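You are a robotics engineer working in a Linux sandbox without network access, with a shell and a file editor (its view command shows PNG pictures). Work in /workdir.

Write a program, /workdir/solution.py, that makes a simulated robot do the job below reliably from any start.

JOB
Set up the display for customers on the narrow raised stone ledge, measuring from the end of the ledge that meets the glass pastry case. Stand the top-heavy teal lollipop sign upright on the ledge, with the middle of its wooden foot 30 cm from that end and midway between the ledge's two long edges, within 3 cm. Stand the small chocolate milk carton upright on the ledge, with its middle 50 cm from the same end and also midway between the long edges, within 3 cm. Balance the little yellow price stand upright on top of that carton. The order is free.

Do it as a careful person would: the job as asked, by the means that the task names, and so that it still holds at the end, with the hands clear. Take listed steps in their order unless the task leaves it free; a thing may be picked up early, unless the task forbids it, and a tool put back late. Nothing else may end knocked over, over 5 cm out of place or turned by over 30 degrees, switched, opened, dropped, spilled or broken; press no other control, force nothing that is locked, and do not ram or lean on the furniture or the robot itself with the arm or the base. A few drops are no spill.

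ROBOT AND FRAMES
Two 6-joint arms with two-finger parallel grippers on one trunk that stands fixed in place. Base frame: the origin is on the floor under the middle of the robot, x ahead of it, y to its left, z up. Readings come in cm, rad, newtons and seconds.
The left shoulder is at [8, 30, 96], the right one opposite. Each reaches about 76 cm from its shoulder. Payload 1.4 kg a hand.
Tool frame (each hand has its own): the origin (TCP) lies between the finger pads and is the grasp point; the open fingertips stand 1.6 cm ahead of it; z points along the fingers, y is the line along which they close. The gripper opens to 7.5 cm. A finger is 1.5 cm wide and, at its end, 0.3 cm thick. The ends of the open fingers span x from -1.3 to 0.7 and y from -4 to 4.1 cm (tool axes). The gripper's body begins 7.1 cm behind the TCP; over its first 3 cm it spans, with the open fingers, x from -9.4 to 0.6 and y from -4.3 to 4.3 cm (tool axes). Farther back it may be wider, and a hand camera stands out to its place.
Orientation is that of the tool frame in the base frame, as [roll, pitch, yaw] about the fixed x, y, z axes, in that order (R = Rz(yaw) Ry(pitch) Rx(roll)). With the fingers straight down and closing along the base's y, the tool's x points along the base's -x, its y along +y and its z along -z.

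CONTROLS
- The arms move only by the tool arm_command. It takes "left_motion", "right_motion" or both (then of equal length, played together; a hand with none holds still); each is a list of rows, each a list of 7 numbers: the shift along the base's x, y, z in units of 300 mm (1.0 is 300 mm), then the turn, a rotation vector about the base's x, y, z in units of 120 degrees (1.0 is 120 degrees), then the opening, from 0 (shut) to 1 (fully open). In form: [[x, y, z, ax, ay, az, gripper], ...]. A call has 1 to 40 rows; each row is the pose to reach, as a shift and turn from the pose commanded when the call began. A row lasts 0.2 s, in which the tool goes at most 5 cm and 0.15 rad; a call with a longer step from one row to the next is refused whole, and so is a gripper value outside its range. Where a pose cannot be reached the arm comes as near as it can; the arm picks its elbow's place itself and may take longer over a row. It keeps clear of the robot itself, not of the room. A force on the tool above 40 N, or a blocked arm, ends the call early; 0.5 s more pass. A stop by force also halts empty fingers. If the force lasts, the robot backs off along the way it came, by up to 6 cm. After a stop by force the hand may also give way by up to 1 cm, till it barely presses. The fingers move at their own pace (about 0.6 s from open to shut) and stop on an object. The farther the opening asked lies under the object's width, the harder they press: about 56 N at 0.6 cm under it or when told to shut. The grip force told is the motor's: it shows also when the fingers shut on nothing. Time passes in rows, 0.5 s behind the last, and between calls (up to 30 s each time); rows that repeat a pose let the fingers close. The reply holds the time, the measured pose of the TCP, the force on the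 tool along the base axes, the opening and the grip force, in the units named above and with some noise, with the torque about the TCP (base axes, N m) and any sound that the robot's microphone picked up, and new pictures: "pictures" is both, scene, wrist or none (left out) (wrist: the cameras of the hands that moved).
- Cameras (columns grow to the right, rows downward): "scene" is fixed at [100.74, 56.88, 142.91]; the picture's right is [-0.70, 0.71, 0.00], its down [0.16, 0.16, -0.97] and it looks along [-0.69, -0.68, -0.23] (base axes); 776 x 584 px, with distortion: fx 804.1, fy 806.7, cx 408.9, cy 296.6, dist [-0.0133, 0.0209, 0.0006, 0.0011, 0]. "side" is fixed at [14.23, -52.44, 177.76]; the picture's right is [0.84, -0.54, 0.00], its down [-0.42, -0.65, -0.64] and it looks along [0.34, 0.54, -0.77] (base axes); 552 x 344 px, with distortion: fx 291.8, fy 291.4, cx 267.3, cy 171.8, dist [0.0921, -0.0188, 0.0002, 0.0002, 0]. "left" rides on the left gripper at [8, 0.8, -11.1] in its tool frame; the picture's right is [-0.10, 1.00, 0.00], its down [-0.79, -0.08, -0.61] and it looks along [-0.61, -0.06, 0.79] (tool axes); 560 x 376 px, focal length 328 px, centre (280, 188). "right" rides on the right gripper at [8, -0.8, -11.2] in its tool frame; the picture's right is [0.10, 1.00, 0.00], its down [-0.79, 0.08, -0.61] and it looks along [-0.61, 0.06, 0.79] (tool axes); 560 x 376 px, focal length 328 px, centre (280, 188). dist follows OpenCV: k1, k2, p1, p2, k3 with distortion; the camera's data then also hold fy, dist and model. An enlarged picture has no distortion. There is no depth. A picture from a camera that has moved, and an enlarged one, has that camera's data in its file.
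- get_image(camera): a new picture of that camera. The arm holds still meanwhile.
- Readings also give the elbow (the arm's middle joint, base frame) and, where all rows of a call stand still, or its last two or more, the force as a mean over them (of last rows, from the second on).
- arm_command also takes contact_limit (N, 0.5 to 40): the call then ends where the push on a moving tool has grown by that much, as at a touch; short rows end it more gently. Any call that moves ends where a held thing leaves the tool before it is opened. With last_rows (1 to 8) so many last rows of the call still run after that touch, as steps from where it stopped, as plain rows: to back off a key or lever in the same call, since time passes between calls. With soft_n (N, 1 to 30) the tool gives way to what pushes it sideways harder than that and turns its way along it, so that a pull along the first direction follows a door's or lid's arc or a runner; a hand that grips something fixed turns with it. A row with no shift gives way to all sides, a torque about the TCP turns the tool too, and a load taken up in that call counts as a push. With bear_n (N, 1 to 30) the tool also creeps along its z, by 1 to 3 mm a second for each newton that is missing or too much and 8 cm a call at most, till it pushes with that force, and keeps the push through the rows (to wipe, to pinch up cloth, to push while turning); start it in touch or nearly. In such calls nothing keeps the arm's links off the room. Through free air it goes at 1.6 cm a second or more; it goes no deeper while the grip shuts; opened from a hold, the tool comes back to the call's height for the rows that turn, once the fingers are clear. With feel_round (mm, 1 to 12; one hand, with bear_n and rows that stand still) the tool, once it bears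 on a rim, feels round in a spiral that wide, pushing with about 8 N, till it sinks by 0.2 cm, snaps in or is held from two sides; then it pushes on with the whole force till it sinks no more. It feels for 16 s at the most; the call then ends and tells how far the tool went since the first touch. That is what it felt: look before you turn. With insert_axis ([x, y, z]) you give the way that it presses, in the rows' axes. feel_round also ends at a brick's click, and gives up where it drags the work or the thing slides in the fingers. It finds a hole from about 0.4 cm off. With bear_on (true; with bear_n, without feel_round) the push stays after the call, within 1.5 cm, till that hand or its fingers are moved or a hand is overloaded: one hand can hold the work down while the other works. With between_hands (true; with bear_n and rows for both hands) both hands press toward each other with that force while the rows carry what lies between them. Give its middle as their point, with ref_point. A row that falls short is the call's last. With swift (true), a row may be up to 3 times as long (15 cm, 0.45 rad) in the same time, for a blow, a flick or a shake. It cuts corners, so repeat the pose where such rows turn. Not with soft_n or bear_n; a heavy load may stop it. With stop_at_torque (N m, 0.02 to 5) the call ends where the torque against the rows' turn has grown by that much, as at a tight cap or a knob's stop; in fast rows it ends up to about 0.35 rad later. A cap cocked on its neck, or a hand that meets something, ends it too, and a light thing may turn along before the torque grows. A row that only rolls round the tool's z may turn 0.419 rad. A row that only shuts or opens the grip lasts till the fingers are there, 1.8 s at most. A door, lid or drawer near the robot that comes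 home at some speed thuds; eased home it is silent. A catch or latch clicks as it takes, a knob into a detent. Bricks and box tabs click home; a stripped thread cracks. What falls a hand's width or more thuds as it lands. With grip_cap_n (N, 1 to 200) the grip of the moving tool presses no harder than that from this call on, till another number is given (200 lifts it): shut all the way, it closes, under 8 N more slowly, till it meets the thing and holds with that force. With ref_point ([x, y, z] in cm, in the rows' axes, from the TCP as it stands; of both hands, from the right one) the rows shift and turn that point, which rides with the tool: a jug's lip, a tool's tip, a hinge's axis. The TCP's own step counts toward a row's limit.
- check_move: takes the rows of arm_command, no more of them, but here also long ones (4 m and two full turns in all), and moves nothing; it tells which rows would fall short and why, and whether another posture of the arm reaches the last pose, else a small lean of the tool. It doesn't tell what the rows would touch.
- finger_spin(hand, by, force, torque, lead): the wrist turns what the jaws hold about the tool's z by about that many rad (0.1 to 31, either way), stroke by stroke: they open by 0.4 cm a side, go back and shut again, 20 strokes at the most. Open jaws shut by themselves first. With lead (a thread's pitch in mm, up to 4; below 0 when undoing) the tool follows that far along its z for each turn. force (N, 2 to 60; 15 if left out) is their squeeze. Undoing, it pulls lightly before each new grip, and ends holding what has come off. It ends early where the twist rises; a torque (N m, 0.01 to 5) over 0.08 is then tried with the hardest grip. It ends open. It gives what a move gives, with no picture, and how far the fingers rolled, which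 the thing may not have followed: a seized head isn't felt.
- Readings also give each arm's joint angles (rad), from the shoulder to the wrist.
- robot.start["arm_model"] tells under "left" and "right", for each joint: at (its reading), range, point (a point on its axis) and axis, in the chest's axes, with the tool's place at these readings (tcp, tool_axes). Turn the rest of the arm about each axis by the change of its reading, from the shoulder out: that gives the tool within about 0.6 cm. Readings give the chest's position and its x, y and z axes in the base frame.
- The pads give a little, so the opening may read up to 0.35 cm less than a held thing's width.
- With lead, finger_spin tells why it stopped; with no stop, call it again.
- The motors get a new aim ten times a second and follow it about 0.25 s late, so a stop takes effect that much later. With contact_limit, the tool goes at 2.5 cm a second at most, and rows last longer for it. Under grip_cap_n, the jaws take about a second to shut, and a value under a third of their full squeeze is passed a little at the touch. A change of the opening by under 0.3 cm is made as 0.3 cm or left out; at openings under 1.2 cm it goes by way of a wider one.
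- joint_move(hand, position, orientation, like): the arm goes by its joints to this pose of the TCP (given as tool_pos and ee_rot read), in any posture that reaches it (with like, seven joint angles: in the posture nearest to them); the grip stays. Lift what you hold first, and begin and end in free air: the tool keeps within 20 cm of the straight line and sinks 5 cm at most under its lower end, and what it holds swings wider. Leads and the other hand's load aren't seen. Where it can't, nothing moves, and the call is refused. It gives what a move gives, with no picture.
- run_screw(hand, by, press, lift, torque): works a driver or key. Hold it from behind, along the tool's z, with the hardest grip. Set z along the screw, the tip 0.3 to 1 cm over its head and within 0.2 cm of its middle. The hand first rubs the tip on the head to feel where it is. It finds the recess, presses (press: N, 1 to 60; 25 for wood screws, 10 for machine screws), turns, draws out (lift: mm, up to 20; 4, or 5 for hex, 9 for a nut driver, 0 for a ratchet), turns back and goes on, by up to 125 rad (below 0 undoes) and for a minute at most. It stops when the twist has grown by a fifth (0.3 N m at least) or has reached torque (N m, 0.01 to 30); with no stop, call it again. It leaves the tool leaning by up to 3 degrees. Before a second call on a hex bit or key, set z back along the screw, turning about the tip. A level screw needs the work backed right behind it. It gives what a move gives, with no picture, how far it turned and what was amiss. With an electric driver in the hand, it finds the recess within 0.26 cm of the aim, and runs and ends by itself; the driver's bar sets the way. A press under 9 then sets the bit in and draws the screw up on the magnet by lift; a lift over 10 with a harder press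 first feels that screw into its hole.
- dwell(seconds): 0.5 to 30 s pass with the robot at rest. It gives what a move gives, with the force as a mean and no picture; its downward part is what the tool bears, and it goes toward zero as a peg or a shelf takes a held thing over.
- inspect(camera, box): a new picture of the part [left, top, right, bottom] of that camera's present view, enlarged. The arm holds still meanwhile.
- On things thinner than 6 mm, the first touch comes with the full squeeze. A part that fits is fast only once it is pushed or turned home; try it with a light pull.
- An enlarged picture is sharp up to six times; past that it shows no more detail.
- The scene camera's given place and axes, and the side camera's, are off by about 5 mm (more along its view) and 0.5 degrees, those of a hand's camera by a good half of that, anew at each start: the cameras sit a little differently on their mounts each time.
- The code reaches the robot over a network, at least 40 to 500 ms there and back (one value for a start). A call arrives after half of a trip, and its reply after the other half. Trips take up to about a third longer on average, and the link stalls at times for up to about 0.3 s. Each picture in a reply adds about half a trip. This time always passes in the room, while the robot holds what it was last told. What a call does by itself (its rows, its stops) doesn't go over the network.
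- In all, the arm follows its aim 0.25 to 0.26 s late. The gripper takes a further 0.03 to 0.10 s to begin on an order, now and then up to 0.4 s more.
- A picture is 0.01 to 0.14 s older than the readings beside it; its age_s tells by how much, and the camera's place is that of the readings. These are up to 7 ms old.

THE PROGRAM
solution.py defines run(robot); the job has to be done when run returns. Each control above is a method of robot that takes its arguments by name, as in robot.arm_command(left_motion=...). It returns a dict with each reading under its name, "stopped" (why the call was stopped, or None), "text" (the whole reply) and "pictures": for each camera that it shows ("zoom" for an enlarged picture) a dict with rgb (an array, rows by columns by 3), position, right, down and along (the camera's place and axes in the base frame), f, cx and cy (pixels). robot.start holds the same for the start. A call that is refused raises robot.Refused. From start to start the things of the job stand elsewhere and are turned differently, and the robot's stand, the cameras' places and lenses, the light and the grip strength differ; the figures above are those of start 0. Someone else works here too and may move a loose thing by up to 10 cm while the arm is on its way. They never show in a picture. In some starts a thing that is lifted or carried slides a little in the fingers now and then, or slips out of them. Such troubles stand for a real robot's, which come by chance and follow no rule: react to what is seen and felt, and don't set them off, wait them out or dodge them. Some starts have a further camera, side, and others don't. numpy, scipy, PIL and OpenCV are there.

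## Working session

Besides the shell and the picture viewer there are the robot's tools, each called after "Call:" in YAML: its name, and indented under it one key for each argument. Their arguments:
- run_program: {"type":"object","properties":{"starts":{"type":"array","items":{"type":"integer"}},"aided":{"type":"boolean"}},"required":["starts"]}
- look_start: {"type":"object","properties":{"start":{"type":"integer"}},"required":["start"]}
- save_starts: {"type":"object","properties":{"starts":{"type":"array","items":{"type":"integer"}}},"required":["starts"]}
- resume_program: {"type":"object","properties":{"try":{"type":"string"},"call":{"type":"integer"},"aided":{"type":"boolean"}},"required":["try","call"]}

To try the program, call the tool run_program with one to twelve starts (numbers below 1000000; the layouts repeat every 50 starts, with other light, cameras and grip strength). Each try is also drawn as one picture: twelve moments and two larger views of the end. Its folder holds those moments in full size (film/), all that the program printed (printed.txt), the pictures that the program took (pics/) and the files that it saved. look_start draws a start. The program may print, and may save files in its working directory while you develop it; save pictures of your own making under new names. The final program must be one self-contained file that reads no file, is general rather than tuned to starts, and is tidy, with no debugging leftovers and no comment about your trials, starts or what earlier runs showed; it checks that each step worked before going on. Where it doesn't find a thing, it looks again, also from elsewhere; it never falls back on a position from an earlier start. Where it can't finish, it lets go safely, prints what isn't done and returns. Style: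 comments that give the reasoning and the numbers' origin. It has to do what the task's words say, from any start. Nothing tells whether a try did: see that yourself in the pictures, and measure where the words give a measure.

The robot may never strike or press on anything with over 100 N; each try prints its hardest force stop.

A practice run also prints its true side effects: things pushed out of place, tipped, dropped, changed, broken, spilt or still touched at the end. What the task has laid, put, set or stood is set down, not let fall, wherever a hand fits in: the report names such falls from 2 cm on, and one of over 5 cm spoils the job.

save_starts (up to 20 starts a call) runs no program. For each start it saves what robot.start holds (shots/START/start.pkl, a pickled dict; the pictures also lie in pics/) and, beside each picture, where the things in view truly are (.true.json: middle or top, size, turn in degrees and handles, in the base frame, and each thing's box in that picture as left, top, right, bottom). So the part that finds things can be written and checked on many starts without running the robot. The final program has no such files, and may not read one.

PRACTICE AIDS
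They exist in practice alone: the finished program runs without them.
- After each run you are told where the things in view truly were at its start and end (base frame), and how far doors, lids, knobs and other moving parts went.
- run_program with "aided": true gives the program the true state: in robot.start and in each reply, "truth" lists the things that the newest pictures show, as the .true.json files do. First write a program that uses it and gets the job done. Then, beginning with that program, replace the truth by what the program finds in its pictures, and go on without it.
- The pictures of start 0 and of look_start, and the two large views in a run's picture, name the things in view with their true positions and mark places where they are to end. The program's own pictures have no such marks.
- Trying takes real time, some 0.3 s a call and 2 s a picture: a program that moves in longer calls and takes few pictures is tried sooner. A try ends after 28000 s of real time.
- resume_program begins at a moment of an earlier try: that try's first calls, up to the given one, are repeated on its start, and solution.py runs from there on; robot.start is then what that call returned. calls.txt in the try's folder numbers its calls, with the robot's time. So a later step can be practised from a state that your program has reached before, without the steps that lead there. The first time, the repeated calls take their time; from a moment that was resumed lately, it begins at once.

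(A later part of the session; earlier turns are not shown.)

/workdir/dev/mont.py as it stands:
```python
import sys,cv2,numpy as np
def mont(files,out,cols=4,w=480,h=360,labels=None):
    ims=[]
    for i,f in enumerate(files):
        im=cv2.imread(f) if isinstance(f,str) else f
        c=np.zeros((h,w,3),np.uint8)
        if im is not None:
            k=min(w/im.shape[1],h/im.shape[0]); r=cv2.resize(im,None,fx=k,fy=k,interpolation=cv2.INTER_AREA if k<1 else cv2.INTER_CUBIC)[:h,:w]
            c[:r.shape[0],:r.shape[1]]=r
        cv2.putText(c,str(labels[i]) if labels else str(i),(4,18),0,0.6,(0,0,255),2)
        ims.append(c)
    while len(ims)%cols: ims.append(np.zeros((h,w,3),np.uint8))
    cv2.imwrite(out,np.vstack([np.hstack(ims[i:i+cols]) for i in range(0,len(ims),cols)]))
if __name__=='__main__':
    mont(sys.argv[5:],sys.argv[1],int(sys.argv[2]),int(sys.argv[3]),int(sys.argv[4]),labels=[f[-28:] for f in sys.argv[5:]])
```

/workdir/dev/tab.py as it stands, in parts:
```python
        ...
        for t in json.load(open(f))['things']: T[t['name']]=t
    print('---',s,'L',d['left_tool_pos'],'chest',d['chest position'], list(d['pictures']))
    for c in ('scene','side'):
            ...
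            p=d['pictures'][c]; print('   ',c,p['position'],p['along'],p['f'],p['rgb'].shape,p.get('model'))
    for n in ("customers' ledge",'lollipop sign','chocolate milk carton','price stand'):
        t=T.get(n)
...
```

View /workdir/dev/m1.png

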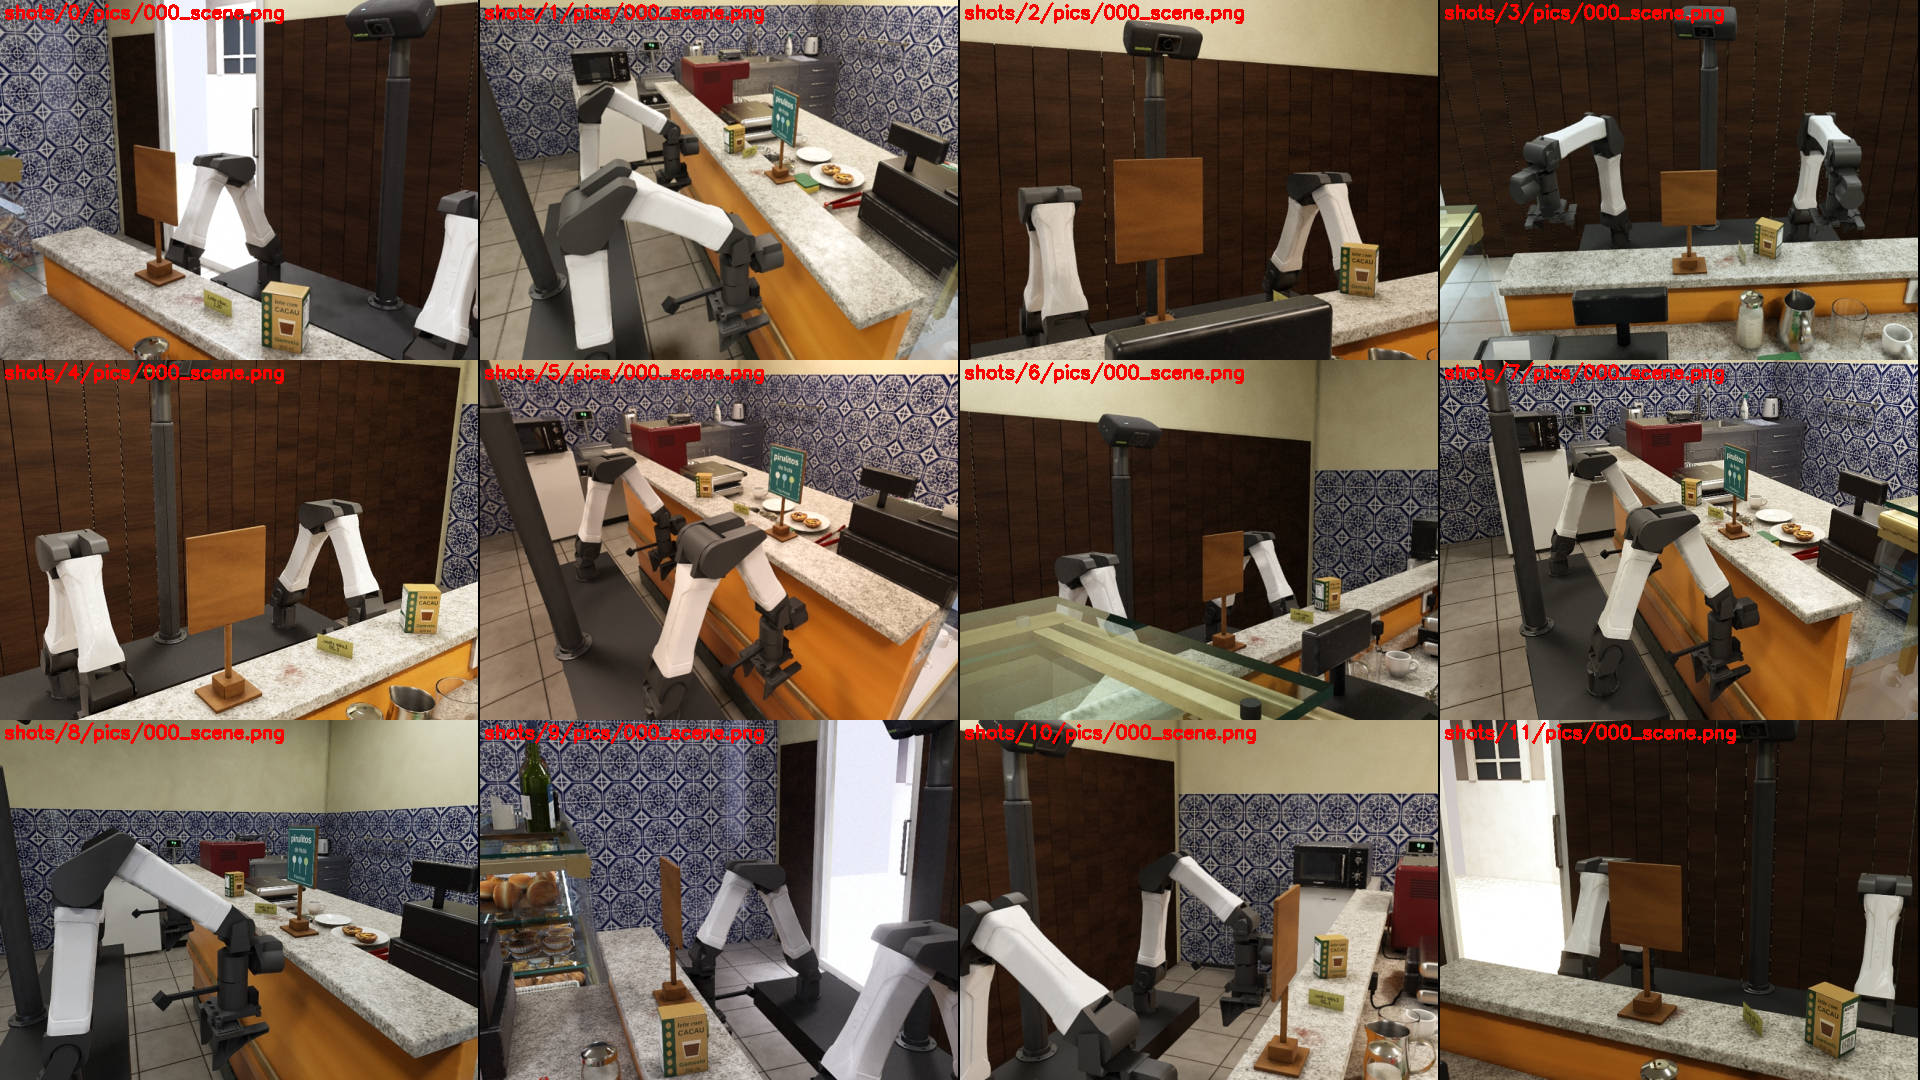

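```bash
cd /workdir; cat > dev/geo.py <<'E'
import numpy as np, cv2, pickle, json, glob
def load(s): return pickle.load(open(f'/workdir/shots/{s}/start.pkl','rb'))
def truth(s):
    T={}
    for f in glob.glob(f'/workdir/shots/{s}/pics/*.true.json'):
        for t in json.load(open(f))['things']: T[t['name']]=t
    return T
def KD(p):
    K=np.array([[p['f'],0,p['cx']],[0,p.get('fy',p['f']),p['cy']],[0,0,1.]]); D=np.array(p.get('dist',[0,0,0,0,0]),float); return K,D
def Rm(p): return np.array([p['right'],p['down'],p['along']],float)
def proj(p,X):
    X=np.atleast_2d(np.array(X,float)); K,D=KD(p); c=(X-np.array(p['position']))@Rm(p).T
    return cv2.projectPoints(c,np.zeros(3),np.zeros(3),K,D)[0][:,0]
def ray(p,uv):
    K,D=KD(p); n=cv2.undistortPoints(np.array(uv,float).reshape(-1,1,2),K,D)[:,0]
    d=np.c_[n,np.ones(len(n))]@Rm(p); return d/np.linalg.norm(d,axis=1)[:,None]
def hit(p,uv,z):
    d=ray(p,uv); o=np.array(p['position']); return o+d*((z-o[2])/d[:,2])[:,None]
def topview(p,z,x0,x1,y0,y1,k=8):
    xs=np.arange(x1,x0,-1/k); ys=np.arange(y1,y0,-1/k)
    X,Y=np.meshgrid(xs,ys,indexing='ij'); P=np.c_[X.ravel(),Y.ravel(),np.full(X.size,z)]
    uv=proj(p,P); front=(P-np.array(p['position']))@np.array(p['along'])>1; uv[~front]=-10
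    uv=uv.reshape(*X.shape,2).astype(np.float32)
    return cv2.remap(p['rgb'],uv[...,0],uv[...,1],cv2.INTER_CUBIC)
E
cat > dev/a.py <<'E'
from geo import *
rows=[]
for s,c in [(0,'scene'),(1,'scene'),(3,'scene'),(5,'scene'),(7,'scene'),(3,'side'),(4,'side')]:
    d=load(s);T=truth(s);L=T["customers' ledge"]['top']; ye=L[1]-89.8
    im=topview(d['pictures'][c],104.5,L[0]-12,L[0]+12,ye-20,ye+100,k=10).copy()
    cv2.rectangle(im,(0,int((12-6.8)*10)),(1000,int((12+6.8)*10)),(255,0,0),1)
    cv2.line(im,(1054,0),(1054,240),(0,255,0),1)
    cv2.putText(im,f'{s} {c}',(4,18),0,0.6,(255,0,0),2)
    rows.append(im[:240,:1200])
cv2.imwrite('m1.png',np.vstack(rows)[...,::-1])
E
cd dev; python3 a.py
```

```text
(no output)
```

View /workdir/dev/m1.png

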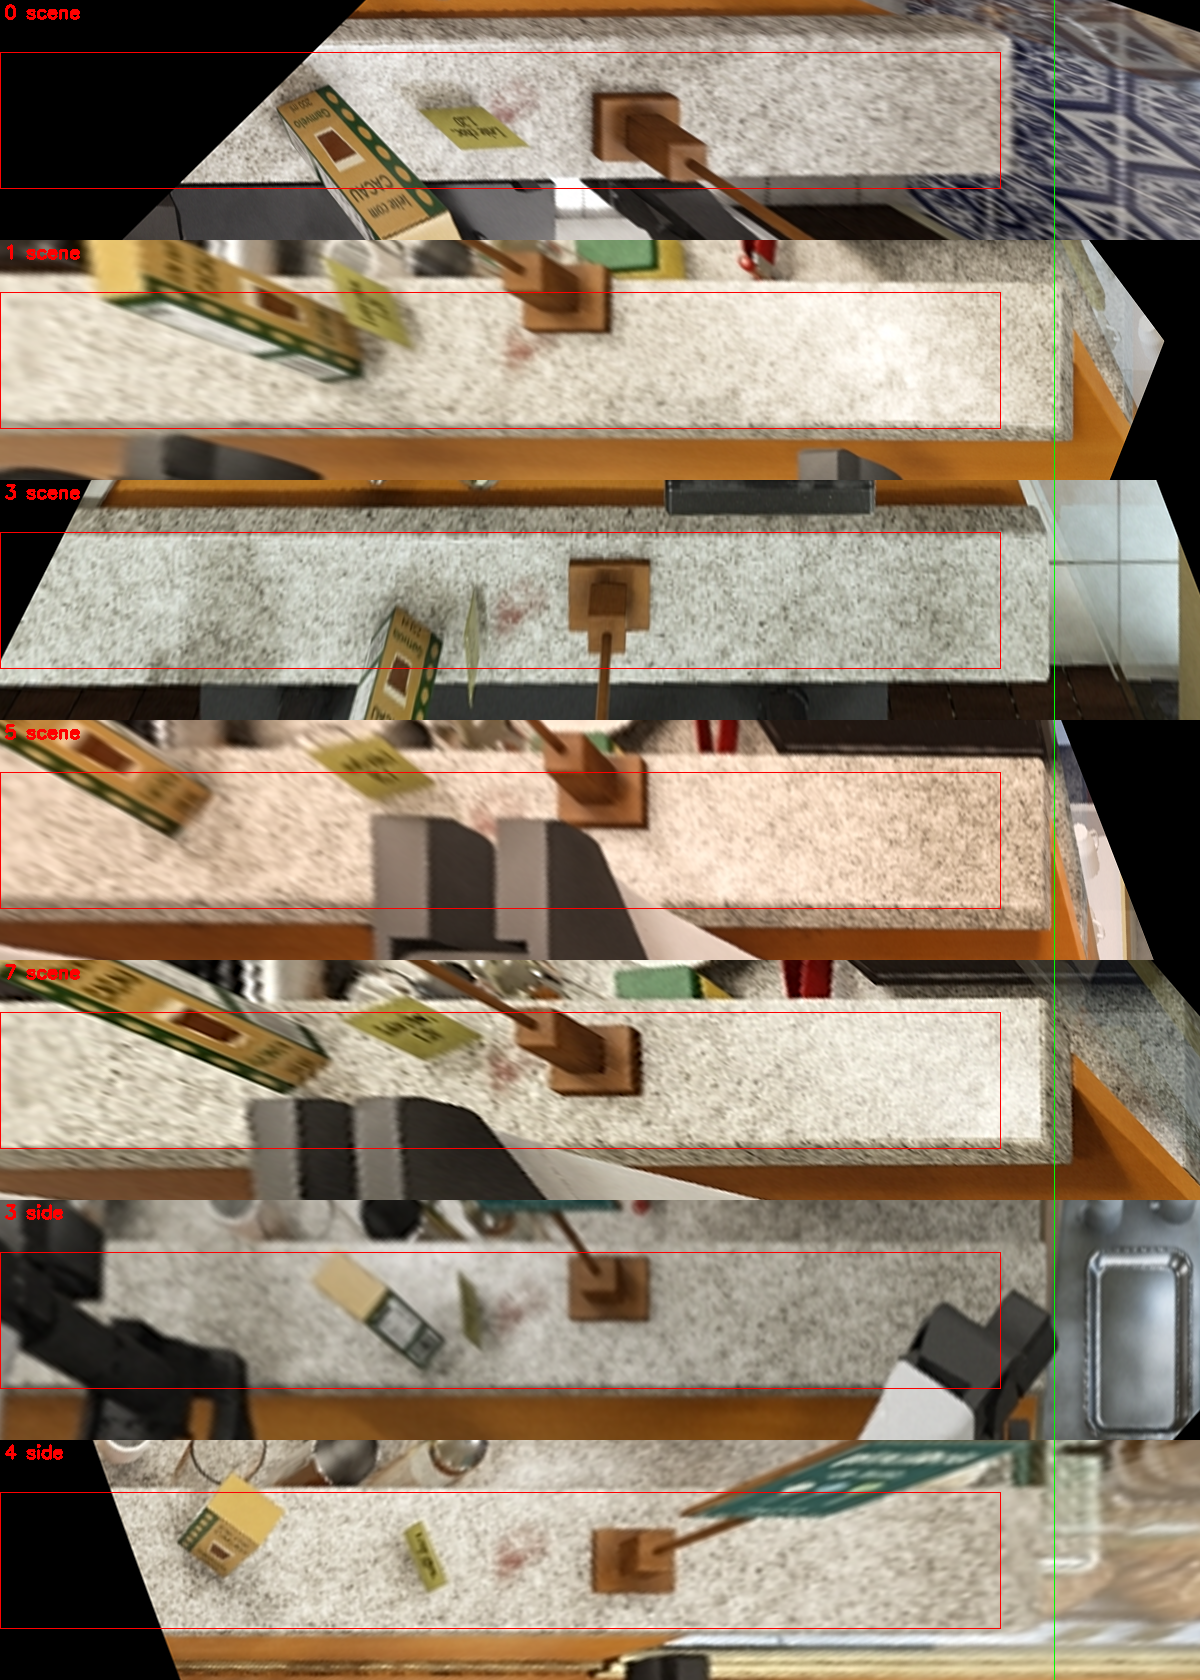

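```bash
cd /workdir/dev; cat > kin.py <<'E'
import numpy as np
from scipy.spatial.transform import Rotation as Rot
def rotv(v):
    a=np.sqrt(v[0]*v[0]+v[1]*v[1]+v[2]*v[2])
    if a<1e-12: return np.eye(3)
    x,y,z=v[0]/a,v[1]/a,v[2]/a; K=np.array([[0,-z,y],[z,0,-x],[-y,x,0]])
    return np.eye(3)+np.sin(a)*K+(1-np.cos(a))*K@K
def logR(R): return Rot.from_matrix(R).as_rotvec()
J=[0,1,3,4,5,6]
class Arm:
    def __init__(s,m,chest):
        s.at=np.array(m['at'])[J]; s.rng=np.array(m['range'])[J]; s.pt=np.array(m['point'])[J]+chest
        s.ax=np.array(m['axis'])[J]; s.ax/=np.linalg.norm(s.ax,axis=1)[:,None]
        s.tcp=np.array(m['tcp'])+chest; s.R0=Rot.from_matrix(np.array(m['tool_axes']).T).as_matrix()
    def fk(s,q,full=False):
        R=np.eye(3);t=np.zeros(3);P=[];A=[]
        for i in range(6):
            P.append(R@s.pt[i]+t);A.append(R@s.ax[i])
            Ri=rotv(s.ax[i]*(q[i]-s.at[i])); t=t+R@(s.pt[i]-Ri@s.pt[i]); R=R@Ri
        if full: return R@s.tcp+t,R@s.R0,np.array(P),np.array(A)
        return R@s.tcp+t,R@s.R0
    def ik(s,p,R,q0=None,margin=0.03):
        q=np.array(q0 if q0 is not None else [0,0.4,1.3,0.3,1.57,0.],float)
        for it in range(60):
            pp,RR,P,A=s.fk(q,True); e=np.r_[p-pp,20*logR(R@RR.T)]
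            if np.linalg.norm(e)<0.01: break
            Jm=np.vstack([np.cross(A,pp-P).T,20*A.T])
            dq=np.linalg.solve(Jm.T@Jm+1.0*np.eye(6),Jm.T@e); dq*=min(1,0.4/np.abs(dq).max())
            q=np.clip(q+dq,s.rng[:,0]+margin,s.rng[:,1]-margin)
        return q,np.linalg.norm(e)
def toolR(az,pitch,roll=0):
    az,pitch,roll=np.radians([az,pitch,roll])
    z=np.array([np.cos(az)*np.cos(pitch),np.sin(az)*np.cos(pitch),-np.sin(pitch)]); y=np.array([-np.sin(az),np.cos(az),0]); x=np.cross(y,z)
    return np.c_[x,y,z]@rotv([0,0,roll])
E
cat > a.py <<'E'
from geo import *; from kin import *
d=load(0); A={h:Arm(d['arm_model'][h],np.array(d['chest position'])) for h in ('left','right')}
print(A['left'].fk(A['left'].at)); print(toolR(0,90))
for P in [(51.5,0,107),(56.5,0,107),(56.5,15,107),(58,25,110),(46.5,5,107),(56.5,-9,116)]:
  for h in ('left','right'):
    print(P,h)
    for pitch in (20,30,40,50,60):
        s=''
        for az in range(-100,101,10):
            q,e=A[h].ik(np.array(P,float),toolR(az,pitch)); s+= '#' if e<0.1 else ('+' if az==0 else '.')
        print('   ',pitch,s)
E
python3 a.py
python3 - <<'E'
import cv2,numpy as np
from mont import mont
a=cv2.imread('/workdir/shots/0/pics/000_scene.png'); b=cv2.imread('/workdir/shots/4/pics/000_scene.png'); c=cv2.imread('/workdir/shots/8/pics/000_scene.png'); d=cv2.imread('/workdir/shots/1/pics/000_scene.png')
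mont([a[440:584,310:510],b[400:584,290:600],c[330:584,230:480],d[340:584,280:520]],'m1.png',2,700,520)
E
```

```text
(array([30.83, 30.18, 77.29]), array([[-0.99993421,  0.00321468,  0.01101071],
       [ 0.00328508,  0.99997424,  0.00638217],
       [-0.01098991,  0.00641792, -0.99991901]]))
[[-1.000000e+00  0.000000e+00  6.123234e-17]
 [ 0.000000e+00  1.000000e+00  0.000000e+00]
 [-6.123234e-17  0.000000e+00 -1.000000e+00]]
(51.5, 0, 107) left
    20 .############........
    30 ..###########........
    40 ...#########.........
    50 ......##..+..........
    60 ..........+..........
(51.5, 0, 107) right
    20 ........############.
    30 ........###########..
    40 .........#########...
    50 ..........+..#.......
    60 ..........+..........
(56.5, 0, 107) left
    20 ..###########........
    30 ...#########.........
    40 .....####.+..........
    50 ..........+..........
    60 ..........+..........
(56.5, 0, 107) right
    20 ........###########..
    30 .........#########...
    40 ..........+.####.....
    50 ..........+..........
    60 ..........+..........
(56.5, 15, 107) left
    20 ..#############......
    30 ...############......
    40 ....##########.......
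    50 ......######.........
    60 ..........+..........
(56.5, 15, 107) right
    20 ..........+.#####....
    30 ..........+..........
    40 ..........+..........
    50 ..........+..........
    60 ..........+..........
(58, 25, 110) left
    20 ....############.....
    30 ....############.....
    40 ......########.......
    50 ..........+..........
    60 ..........+..........
(58, 25, 110) right
    20 ..........+..........
    30 ..........+..........
    40 ..........+..........
    50 ..........+..........
    60 ..........+..........
(46.5, 5, 107) left
    20 ##############.......
    30 .#############.......
    40 .#############.......
    50 ..###########........
    60 .....#####+..........
(46.5, 5, 107) right
    20 ........#############
    30 .........###########.
    40 ..........#########..
    50 ..........+.#####....
    60 ..........+..........
(56.5, -9, 116) left
    20 ..........+..........
    30 ..........+..........
    40 ..........+..........
    50 ..........+..........
    60 ..........+..........
(56.5, -9, 116) right
    20 ........##########...
    30 ..........######.....
    40 ..........+..........
    50 ..........+..........
    60 ..........+..........
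```

View /workdir/dev/m1.png

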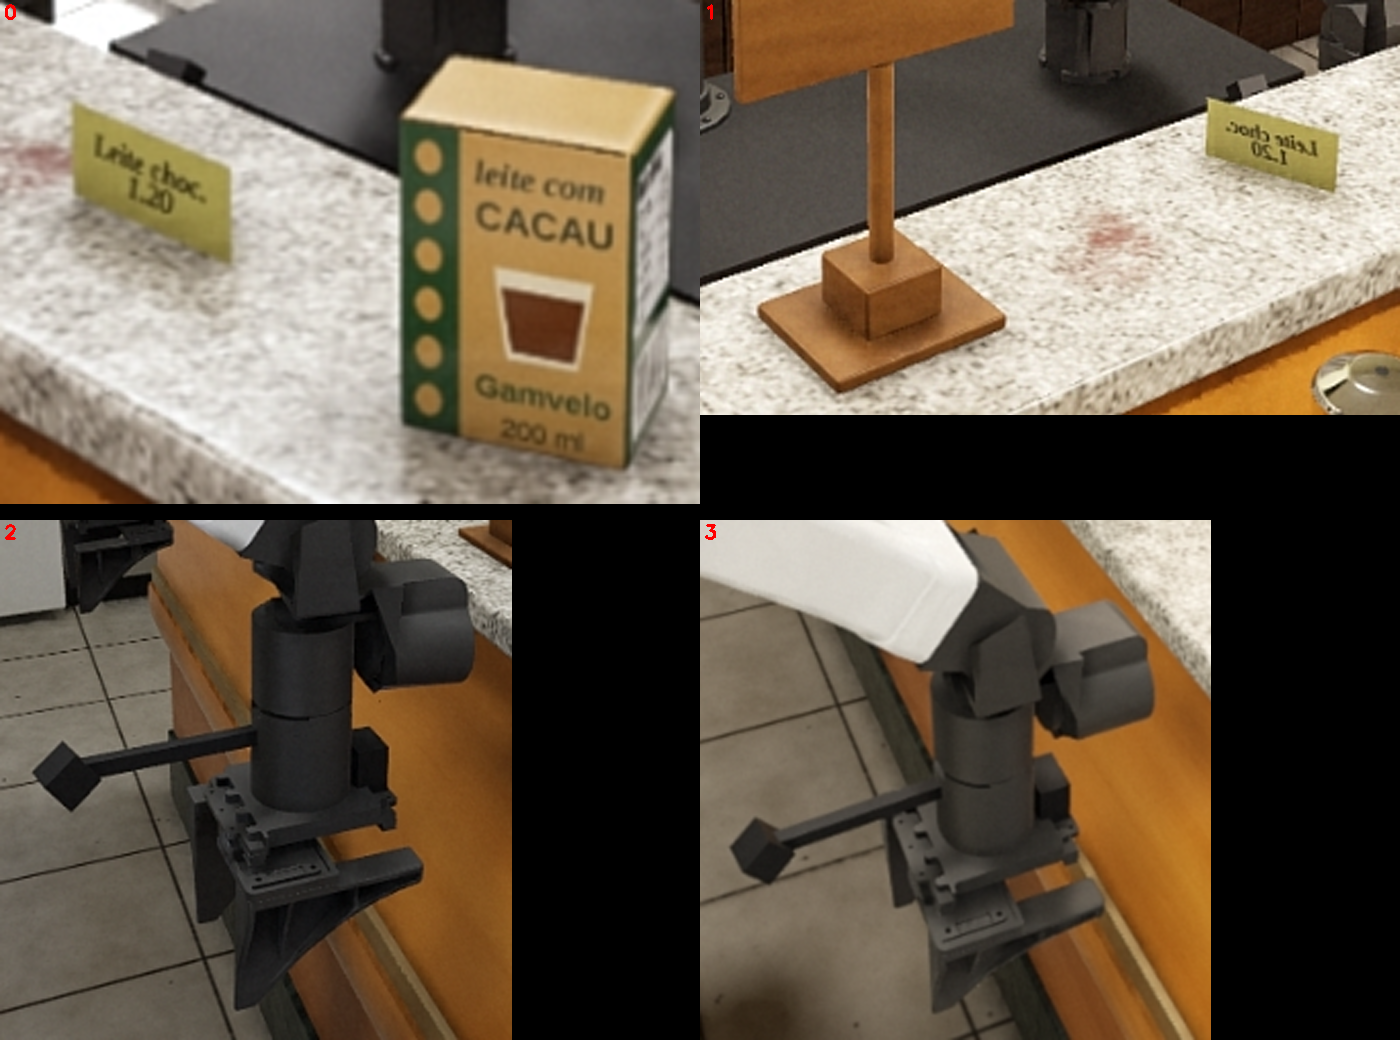

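```bash
cd /workdir/dev; cat > a.py <<'E'
from geo import *; from kin import *
d=load(0); A={h:Arm(d['arm_model'][h],np.array(d['chest position'])) for h in ('left','right')}
from scipy.spatial.transform import Rotation as Rot
for h in A:
    p=d['pictures'][h]; R=Rot.from_euler('xyz',d[h+'_ee_rot']).as_matrix(); t=np.array(d[h+'_tool_pos'])
    print(h,R.T@(p['position']-t),(Rm(p)@R).round(3))
h='right'; a=A[h]
p=d['pictures'][h]; R=Rot.from_euler('xyz',d[h+'_ee_rot']).as_matrix(); t=np.array(d[h+'_tool_pos'])
cp=R.T@(p['position']-t); cR=Rm(p)@R
H=np.array([[0,0,1.6],[0,4,1.6],[0,-4,1.6],[-9.4,5,-7],[-9.4,-5,-7],[-13,0,-17],[10,0,-12],[0,6,-7],[0,-6,-7]])
rng=np.random.default_rng(0); res=[]
ys=np.arange(-70,45,2.5)
L=np.array([[x,y,104.5] for y in ys for x in (41,62)])
for i in range(150000):
    q=rng.uniform([-1.2,-1.0,0.2,-1.5,0.15,-2.0],[1.2,0.8,2.5,1.5,3.0,2.0])
    tp,tR=a.fk(q); W=tp+H@tR.T
    if ((W[:,0]>37)&(W[:,2]<134)).any() or W[:,2].min()<108 or W[:,0].min()<12: continue
    c=(L-(tp+tR@cp))@(cR@tR.T).T
    u=328*c[:,0]/c[:,2]+280; v=328*c[:,1]/c[:,2]+188
    ok=(c[:,2]>0)&(u>20)&(u<540)&(v>20)&(v<356)&(v<140+np.abs(u-280)*1.1)
    ok=ok.reshape(-1,2).all(1)
    if ok.sum()>=8: res.append((ok.sum(),ys[ok].min(),ys[ok].max(),(tp+tR@cp).round(0),(tR@cR[2]).round(2),tp.round(0),q.round(2)))
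res.sort(key=lambda r:-r[3][2])
print(len(res))
for lo,hi in [(-65,-40),(-45,-20),(-25,0),(-30,20)]:
    print(lo,hi); n=0
    for r in res:
        if r[1]<=lo and r[2]>=hi and r[4][2]<-0.35:
            print(*r); n+=1
            if n>4: break
E
time python3 a.py
```

```text
left [  8.07148589   0.87547879 -11.17494754] [[-0.097  0.995  0.001]
 [-0.786 -0.076 -0.613]
 [-0.61  -0.06   0.79 ]]
right [  7.97861575  -0.84011528 -11.32454401] [[ 0.098  0.995 -0.001]
 [-0.786  0.077 -0.613]
 [-0.61   0.06   0.79 ]]
1135
-65 -40
11 -65.0 -40.0 [ 17. -30. 145.] [ 0.76 -0.03 -0.65] [ 28. -31. 136.] [ 0.88 -0.47  1.36  1.26  2.86 -1.95]
11 -65.0 -40.0 [ 16. -38. 139.] [ 0.92 -0.15 -0.36] [ 29. -40. 134.] [ 0.32 -0.39  1.35  1.05  2.67 -1.41]
16 -70.0 -17.5 [ 20. -26. 131.] [ 0.57 -0.36 -0.74] [ 28. -31. 121.] [ 0.86 -0.64  2.06  1.29  2.95 -1.86]
14 -67.5 -35.0 [ 17. -38. 128.] [ 0.48 -0.32 -0.82] [ 24. -43. 117.] [ 0.19 -0.83  2.2   0.97  2.6  -1.99]
8 -70.0 -27.5 [ 17. -50. 117.] [ 0.93  0.06 -0.36] [ 29. -50. 111.] [-0.72 -0.17  1.5   1.24  1.35 -0.83]
-45 -20
12 -60.0 -7.5 [ 25. -25. 139.] [ 0.45 -0.22 -0.87] [ 32. -28. 127.] [ 0.78 -0.35  1.51  1.48  2.69 -1.93]
14 -45.0 -12.5 [ 21. -43. 137.] [ 0.9   0.21 -0.37] [ 33. -41. 131.] [-0.05 -0.07  0.76  1.48  1.94 -1.14]
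15 -60.0 42.5 [ 24. -62. 135.] [ 0.71  0.57 -0.42] [ 34. -55. 130.] [-1.15 -0.13  2.04 -1.09  0.17 -1.72]
16 -70.0 -17.5 [ 20. -26. 131.] [ 0.57 -0.36 -0.74] [ 28. -31. 121.] [ 0.86 -0.64  2.06  1.29  2.95 -1.86]
8 -55.0 -15.0 [ 18. -34. 117.] [ 0.92 -0.01 -0.39] [ 31. -34. 111.] [-0.3  -0.25  1.55  1.35  1.37 -0.08]
-25 0
12 -25.0 2.5 [ 15. -18. 142.] [ 0.91  0.01 -0.4 ] [ 27. -17. 137.] [-0.05 -0.3   0.98  1.34  0.86  1.62]
11 -25.0 0.0 [ 16. -30. 136.] [ 0.86 -0.01 -0.51] [ 28. -30. 129.] [-0.86 -0.58  1.8   0.98  0.21  1.8 ]
11 -27.5 7.5 [ 26. -20. 135.] [ 0.4  -0.   -0.91] [ 32. -20. 123.] [ 0.96 -0.33  1.62  1.33  2.54 -1.91]
15 -60.0 42.5 [ 24. -62. 135.] [ 0.71  0.57 -0.42] [ 34. -55. 130.] [-1.15 -0.13  2.04 -1.09  0.17 -1.72]
10 -37.5 7.5 [ 21. -25. 132.] [ 0.6   0.06 -0.8 ] [ 30. -24. 121.] [ 1.01 -0.51  1.88  1.22  2.72 -1.64]
-30 20
15 -60.0 42.5 [ 24. -62. 135.] [ 0.71  0.57 -0.42] [ 34. -55. 130.] [-1.15 -0.13  2.04 -1.09  0.17 -1.72]
real	0m20.254s
user	0m19.410s
sys	0m0.178s
```

```bash
cd /workdir/dev; cat > mot.py <<'E'
import pickle
class Hand:
    def __init__(s,robot,name):
        s.robot=robot; s.name=name; st=robot.start
        s.arm=Arm(st['arm_model'][name],np.array(st['chest position'])); s.grip=1.0; s.update(st)
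    def update(s,r):
        n=s.name; s.p=np.array(r[n+'_tool_pos']); s.R=Rot.from_euler('xyz',r[n+'_ee_rot']).as_matrix(); s.q=np.array(r[n+'_joint angles'])[J]; s.r=r
    def rows(s,poses):
        return [list((p-s.p)/30)+list(logR(R@s.R.T)/(2*np.pi/3))+[s.grip] for p,R in poses]
    def line(s,p,R,step=3.0,ang=0.1):
        w=logR(R@s.R.T); n=int(max(1,np.ceil(max(np.linalg.norm(p-s.p)/step,np.linalg.norm(w)/ang))))
        return [(s.p+(p-s.p)*k/n,rotv(w*k/n)@s.R) for k in range(1,n+1)]
    def jpath(s,q,step=3.0,ang=0.1):
        for n in range(1,41):
            P=[s.arm.fk(s.q+(q-s.q)*k/n) for k in range(n+1)]
            if all(np.linalg.norm(a[0]-b[0])<step and np.linalg.norm(logR(a[1]@b[1].T))<ang for a,b in zip(P,P[1:])): break
        return P[1:]
    def play(s,poses,**kw):
        r=s.robot.arm_command(**{s.name+'_motion':s.rows(poses)},**kw); s.update(r)
        if r['stopped']: print('stopped',r['stopped'])
        return r
    def go(s,p,R,joint=False,**kw):
        p=np.array(p,float)
        if joint:
            q,e=s.arm.ik(p,R,s.q)
            if e>0.1: print('unreach',p,e)
            r=s.play(s.jpath(q),**kw)
        else: r=s.play(s.line(p,R),**kw)
        print(s.name,'go',p,'err',(s.p-p).round(2),np.degrees(logR(s.R@R.T)).round(1),'F',r[s.name+'_force'],'t',r['clock'])
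        return r
LOG=[]
def snap(robot,cam,tag,box=None):
    r=robot.get_image(camera=cam) if box is None else robot.inspect(camera=cam,box=box)
    LOG.append((tag,cam,r)); pickle.dump(LOG,open('log.pkl','wb')); return r
E
cat > ex1.py <<'E'
def run(robot):
    L,R=Hand(robot,'left'),Hand(robot,'right')
    T={t['name']:t for t in robot.start['truth']}
    print(T.keys())
    for h in (L,R):
        y=h.p[1]
        h.go([26,y,h.p[2]+2],toolR(0,90))
        h.go([26,y,102],toolR(0,85))
        h.go([30,y,113],toolR(0,57))
        r=snap(robot,h.name,'v1'); print(r['text'] if h is L else '')
    R.go([31,-45,113],toolR(-15,57)); snap(robot,'right','v2')
    R.go([31,-15,113],toolR(0,57)); snap(robot,'right','v3')
    L.go([31,10,113],toolR(0,57)); snap(robot,'left','v3')
    L.grip=0;L.go([31,10,113],toolR(0,57));L.go([31,10,113],toolR(0,57)); snap(robot,'left','v3shut')
    L.grip=1
    s=np.array(T['price stand']['centre'])
    L.go([s[0]-12,s[1]+3,112],toolR(-15,45)); r=snap(robot,'left','near')
    p=r['pictures']['left']; c=np.array([p['right'],p['down'],p['along']])@(s-p['position']); u,v=p['f']*c[:2]/c[2]+[280,188]
    r=snap(robot,'left','zoom',[int(u-90),int(max(0,v-60)),int(u+90),int(max(0,v-60))+120]); print({k:(v if k!='rgb' else v.shape) for k,v in r['pictures']['zoom'].items()}, list(r))
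    L.go([31,25,113],toolR(0,57))
    R.play(R.jpath(np.array([0.0,-0.3,1.3,1.3,1.57,-1.0])))
    R.play(R.jpath(np.array([0.86,-0.5,1.5,1.3,2.8,-1.95]))); snap(robot,'right','top1')
    R.play(R.jpath(np.array([0.96,-0.33,1.62,1.33,2.54,-1.91]))); snap(robot,'right','top2')
    snap(robot,'scene','scene')
E
cat kin.py mot.py ex1.py > ../solution.py
```

```text
(no output)
```

Call:
run_program:
  starts: [0]
  aided: true

```text
start 0: the program ran to its end; ended at 34 s after 27 calls; force stops 0; side effects: none; picture: runs/003_start0/film.png
truly, at the start (base frame, cm): lollipop sign middle [50.0, -18.2, 116.9], turned -90.0 degrees; customers' ledge top [51.2, 36.2, 104.5], turned -90.0 degrees; chocolate milk carton middle [51.3, 14.8, 108.7], turned 113.0 degrees; price stand middle [51.1, 0.5, 106.1], turned 92.0 degrees; tumbler middle [65.0, 21.0, 94.6], turned -90.0 degrees; espresso cup middle [70.5, 31.0, 92.8], turned 10.0 degrees; steel milk jug middle [65.5, 9.5, 95.5], turned 0.0 degrees
truly, at the end (base frame, cm): lollipop sign middle [50.0, -18.2, 116.9], turned -90.0 degrees; customers' ledge top [51.2, 36.2, 104.5], turned -90.0 degrees; chocolate milk carton middle [51.3, 14.8, 108.7], turned 113.0 degrees; price stand middle [51.1, 0.5, 106.1], turned 92.0 degrees; tumbler middle [65.0, 21.0, 94.6], turned -90.0 degrees; steel milk jug middle [65.5, 9.5, 95.5], turned 0.0 degrees; espresso cup middle [70.5, 31.0, 92.8], turned 10.0 degrees; sugar pourer middle [63.5, -1.5, 96.7], turned -90.0 degrees
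dict_keys(['lollipop sign', "customers' ledge", 'chocolate milk carton', 'price stand', 'tumbler', 'espresso cup', 'steel milk jug'])
left go [26.   30.17 79.29] err [ 0.27 -0.06  0.01] [ 0.3 -0.2 -0.3] F [4.8, 1.6, -2.1] t 1.1
left go [ 26.    30.17 102.  ] err [-0.39  0.16 -0.09] [-0.1  0.8  0.1] F [-1.8, -1.3, -4.3] t 3.3
left go [ 30.    30.17 113.  ] err [-0.04  0.02 -0.06] [-0.3  0.4  0. ] F [1.5, 2.6, 1.8] t 5.1
taken
right go [ 26.   -30.03  79.11] err [ 0.23  0.   -0.18] [-0.1 -0.1  0.3] F [3.4, 0.9, -1.9] t 6.4
right go [ 26.   -30.03 102.  ] err [-0.1  -0.07 -0.1 ] [ 0.   0.8 -0.2] F [-1.8, 2.1, -3.4] t 8.6
right go [ 30.   -30.03 113.  ] err [-0.21  0.17 -0.02] [0.4 0.7 0.2] F [-2.5, -0.5, -4.7] t 10.5

right go [ 31. -45. 113.] err [ 0.04 -0.01 -0.03] [-0.3 -0.9 -0.3] F [-4.0, 2.8, -6.7] t 12.7
right go [ 31. -15. 113.] err [-0.14 -0.41  0.32] [ 0.3 -0.3  0.3] F [-1.9, -2.9, -4.4] t 15.7
left go [ 31.  10. 113.] err [0.1  0.01 0.28] [-0.5 -1.  -0.3] F [-1.6, 4.3, -7.2] t 18.0
left go [ 31.  10. 113.] err [-0.04  0.    0.03] [ 0.3 -0.1  0.2] F [0.0, 2.3, -2.4] t 19.6
left go [ 31.  10. 113.] err [-0.02  0.02  0.02] [ 0.3 -0.1  0.2] F [0.1, 1.3, -0.6] t 20.4
left go [ 39.1   3.5 112. ] err [-0.19 -0.3   0.29] [-0.1 -0.2  0. ] F [-3.4, 2.9, -3.7] t 22.1
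{'position': array([ 25.99,   7.56, 114.46]), 'right': array([0.3225, 0.9441, 0.0688]), 'down': array([ 0.0956, -0.1048,  0.9899]), 'along': array([ 0.9417, -0.3127, -0.124 ]), 'f': 1020.2, 'cx': 248.9, 'cy': 384.0, 'age_s': 0.08, 'rgb': (376, 560, 3)} ['stopped', 'text', '3.11 times; it has an f, cx and cy of its own', 'truth', 'pictures']
left go [ 31.  25. 113.] err [ 0.7  -0.22 -0.39] [-0.3 -0.2 -0.2] F [2.2, -3.6, 5.2] t 24.8
```

```bash
cd /workdir; ls runs/003_start0 runs/003_start0/pics; cat runs/003_start0/calls.txt | cut -c1-150 | head -8; python3 - <<'E'
import pickle,sys; sys.path.insert(0,'dev')
from mont import mont
L=pickle.load(open('runs/003_start0/log.pkl','rb'))
mont([list(r['pictures'].values())[0]['rgb'][...,::-1] for t,c,r in L],'dev/m1.png',3,560,376,[t+' '+c for t,c,r in L])
E
```

```text
runs/003_start0:
calls.txt
film
film.png
log.pkl
pics
printed.txt
solution.py

runs/003_start0/pics:
000_left.json
000_left.png
000_right.json
000_right.png
000_scene.json
000_scene.png
000_side.json
000_side.png
005_left.json
005_left.png
010_right.json
010_right.png
012_right.json
012_right.png
015_right.json
015_right.png
017_left.json
017_left.png
020_left.json
020_left.png
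023_left.json
023_left.png
024_zoom.json
024_zoom.png
029_right.json
029_right.png
032_right.json
032_right.png
033_scene.json
033_scene.png
1 1.1 s arm_command
2 3.3 s arm_command
3 5.1 s arm_command
4 5.3 s get_image
5 6.4 s arm_command
6 8.6 s arm_command
7 10.5 s arm_command
8 10.7 s get_image
```

View /workdir/dev/m1.png

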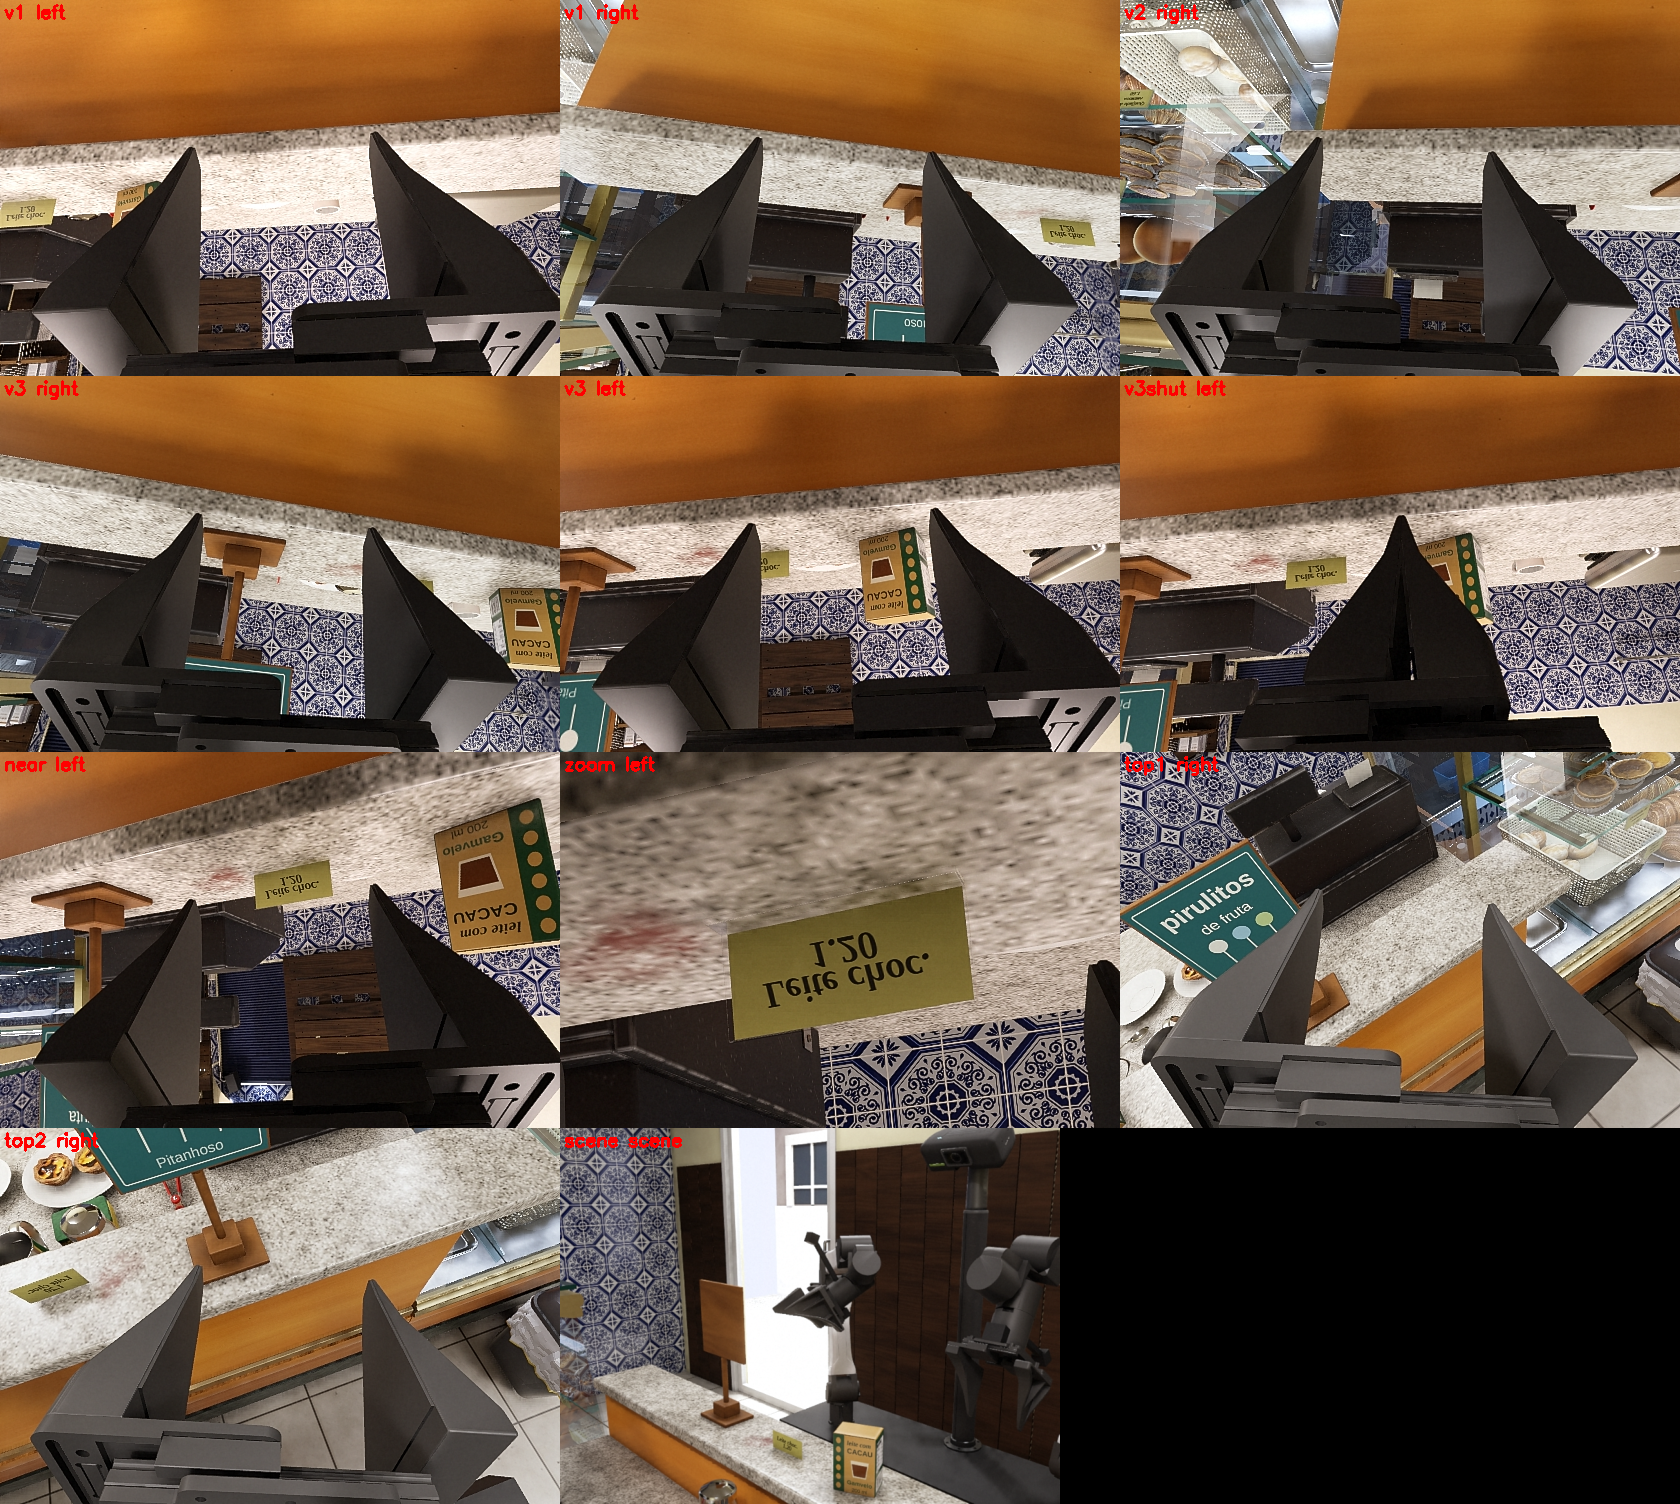

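```bash
cd /workdir/dev; cat >> geo.py <<'E'
def boxpts(c,size,yaw):
    a=np.radians(yaw); Rz=np.array([[np.cos(a),-np.sin(a),0],[np.sin(a),np.cos(a),0],[0,0,1]])
    s=np.array([[i,j,k] for i in(-.5,.5) for j in(-.5,.5) for k in(-.5,.5)])
    return np.array(c)+(s*size)@Rz.T
ED=[(0,1),(2,3),(4,5),(6,7),(0,2),(1,3),(4,6),(5,7),(0,4),(1,5),(2,6),(3,7)]
def seg(im,p,a,b,col,k=1):
    P=np.linspace(a,b,60); z=(P-p['position'])@p['along']; P=P[z>3]
    if len(P)>1: cv2.polylines(im,[np.clip((proj(p,P)+.5)*k*16-8,-1e6,1e6).astype(np.int32)],False,col,1,cv2.LINE_AA,4)
def drawbox(im,p,c,size,yaw,col,k=1):
    P=boxpts(c,size,yaw)
    for i,j in ED: seg(im,p,P[i],P[j],col,k)
def overlay(p,T,k=1):
    im=cv2.resize(p['rgb'],None,fx=k,fy=k,interpolation=cv2.INTER_CUBIC)
    for n,t in T.items():
        if n in('chocolate milk carton','price stand'): drawbox(im,p,t['centre'],t['size'],t['yaw'],(255,0,255),k)
        if n=='lollipop sign':
            c=t['centre']; drawbox(im,p,[c[0],c[1],104.9],[7.8,6.4,.8],t['yaw'],(255,0,255),k); seg(im,p,[c[0],c[1],105],[c[0],c[1],129.4],(255,0,255),k)
        if n=="customers' ledge":
            c=t['top']; drawbox(im,p,[c[0]+.3,c[1]-95.2+60,103],[15,120,3],0,(0,255,0),k)
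    return im
E
cat > a.py <<'E'
from geo import *; from mont import mont
L=pickle.load(open('../runs/003_start0/log.pkl','rb')); T=truth(0)
S=[L[i] for i in (2,3,6,7,8,9)]
mont([overlay(list(r['pictures'].values())[0],T,1.5)[...,::-1] for t,c,r in S],'m1.png',2,840,564,[t+' '+c for t,c,r in S])
E
python3 a.py
```

```text
(no output)
```

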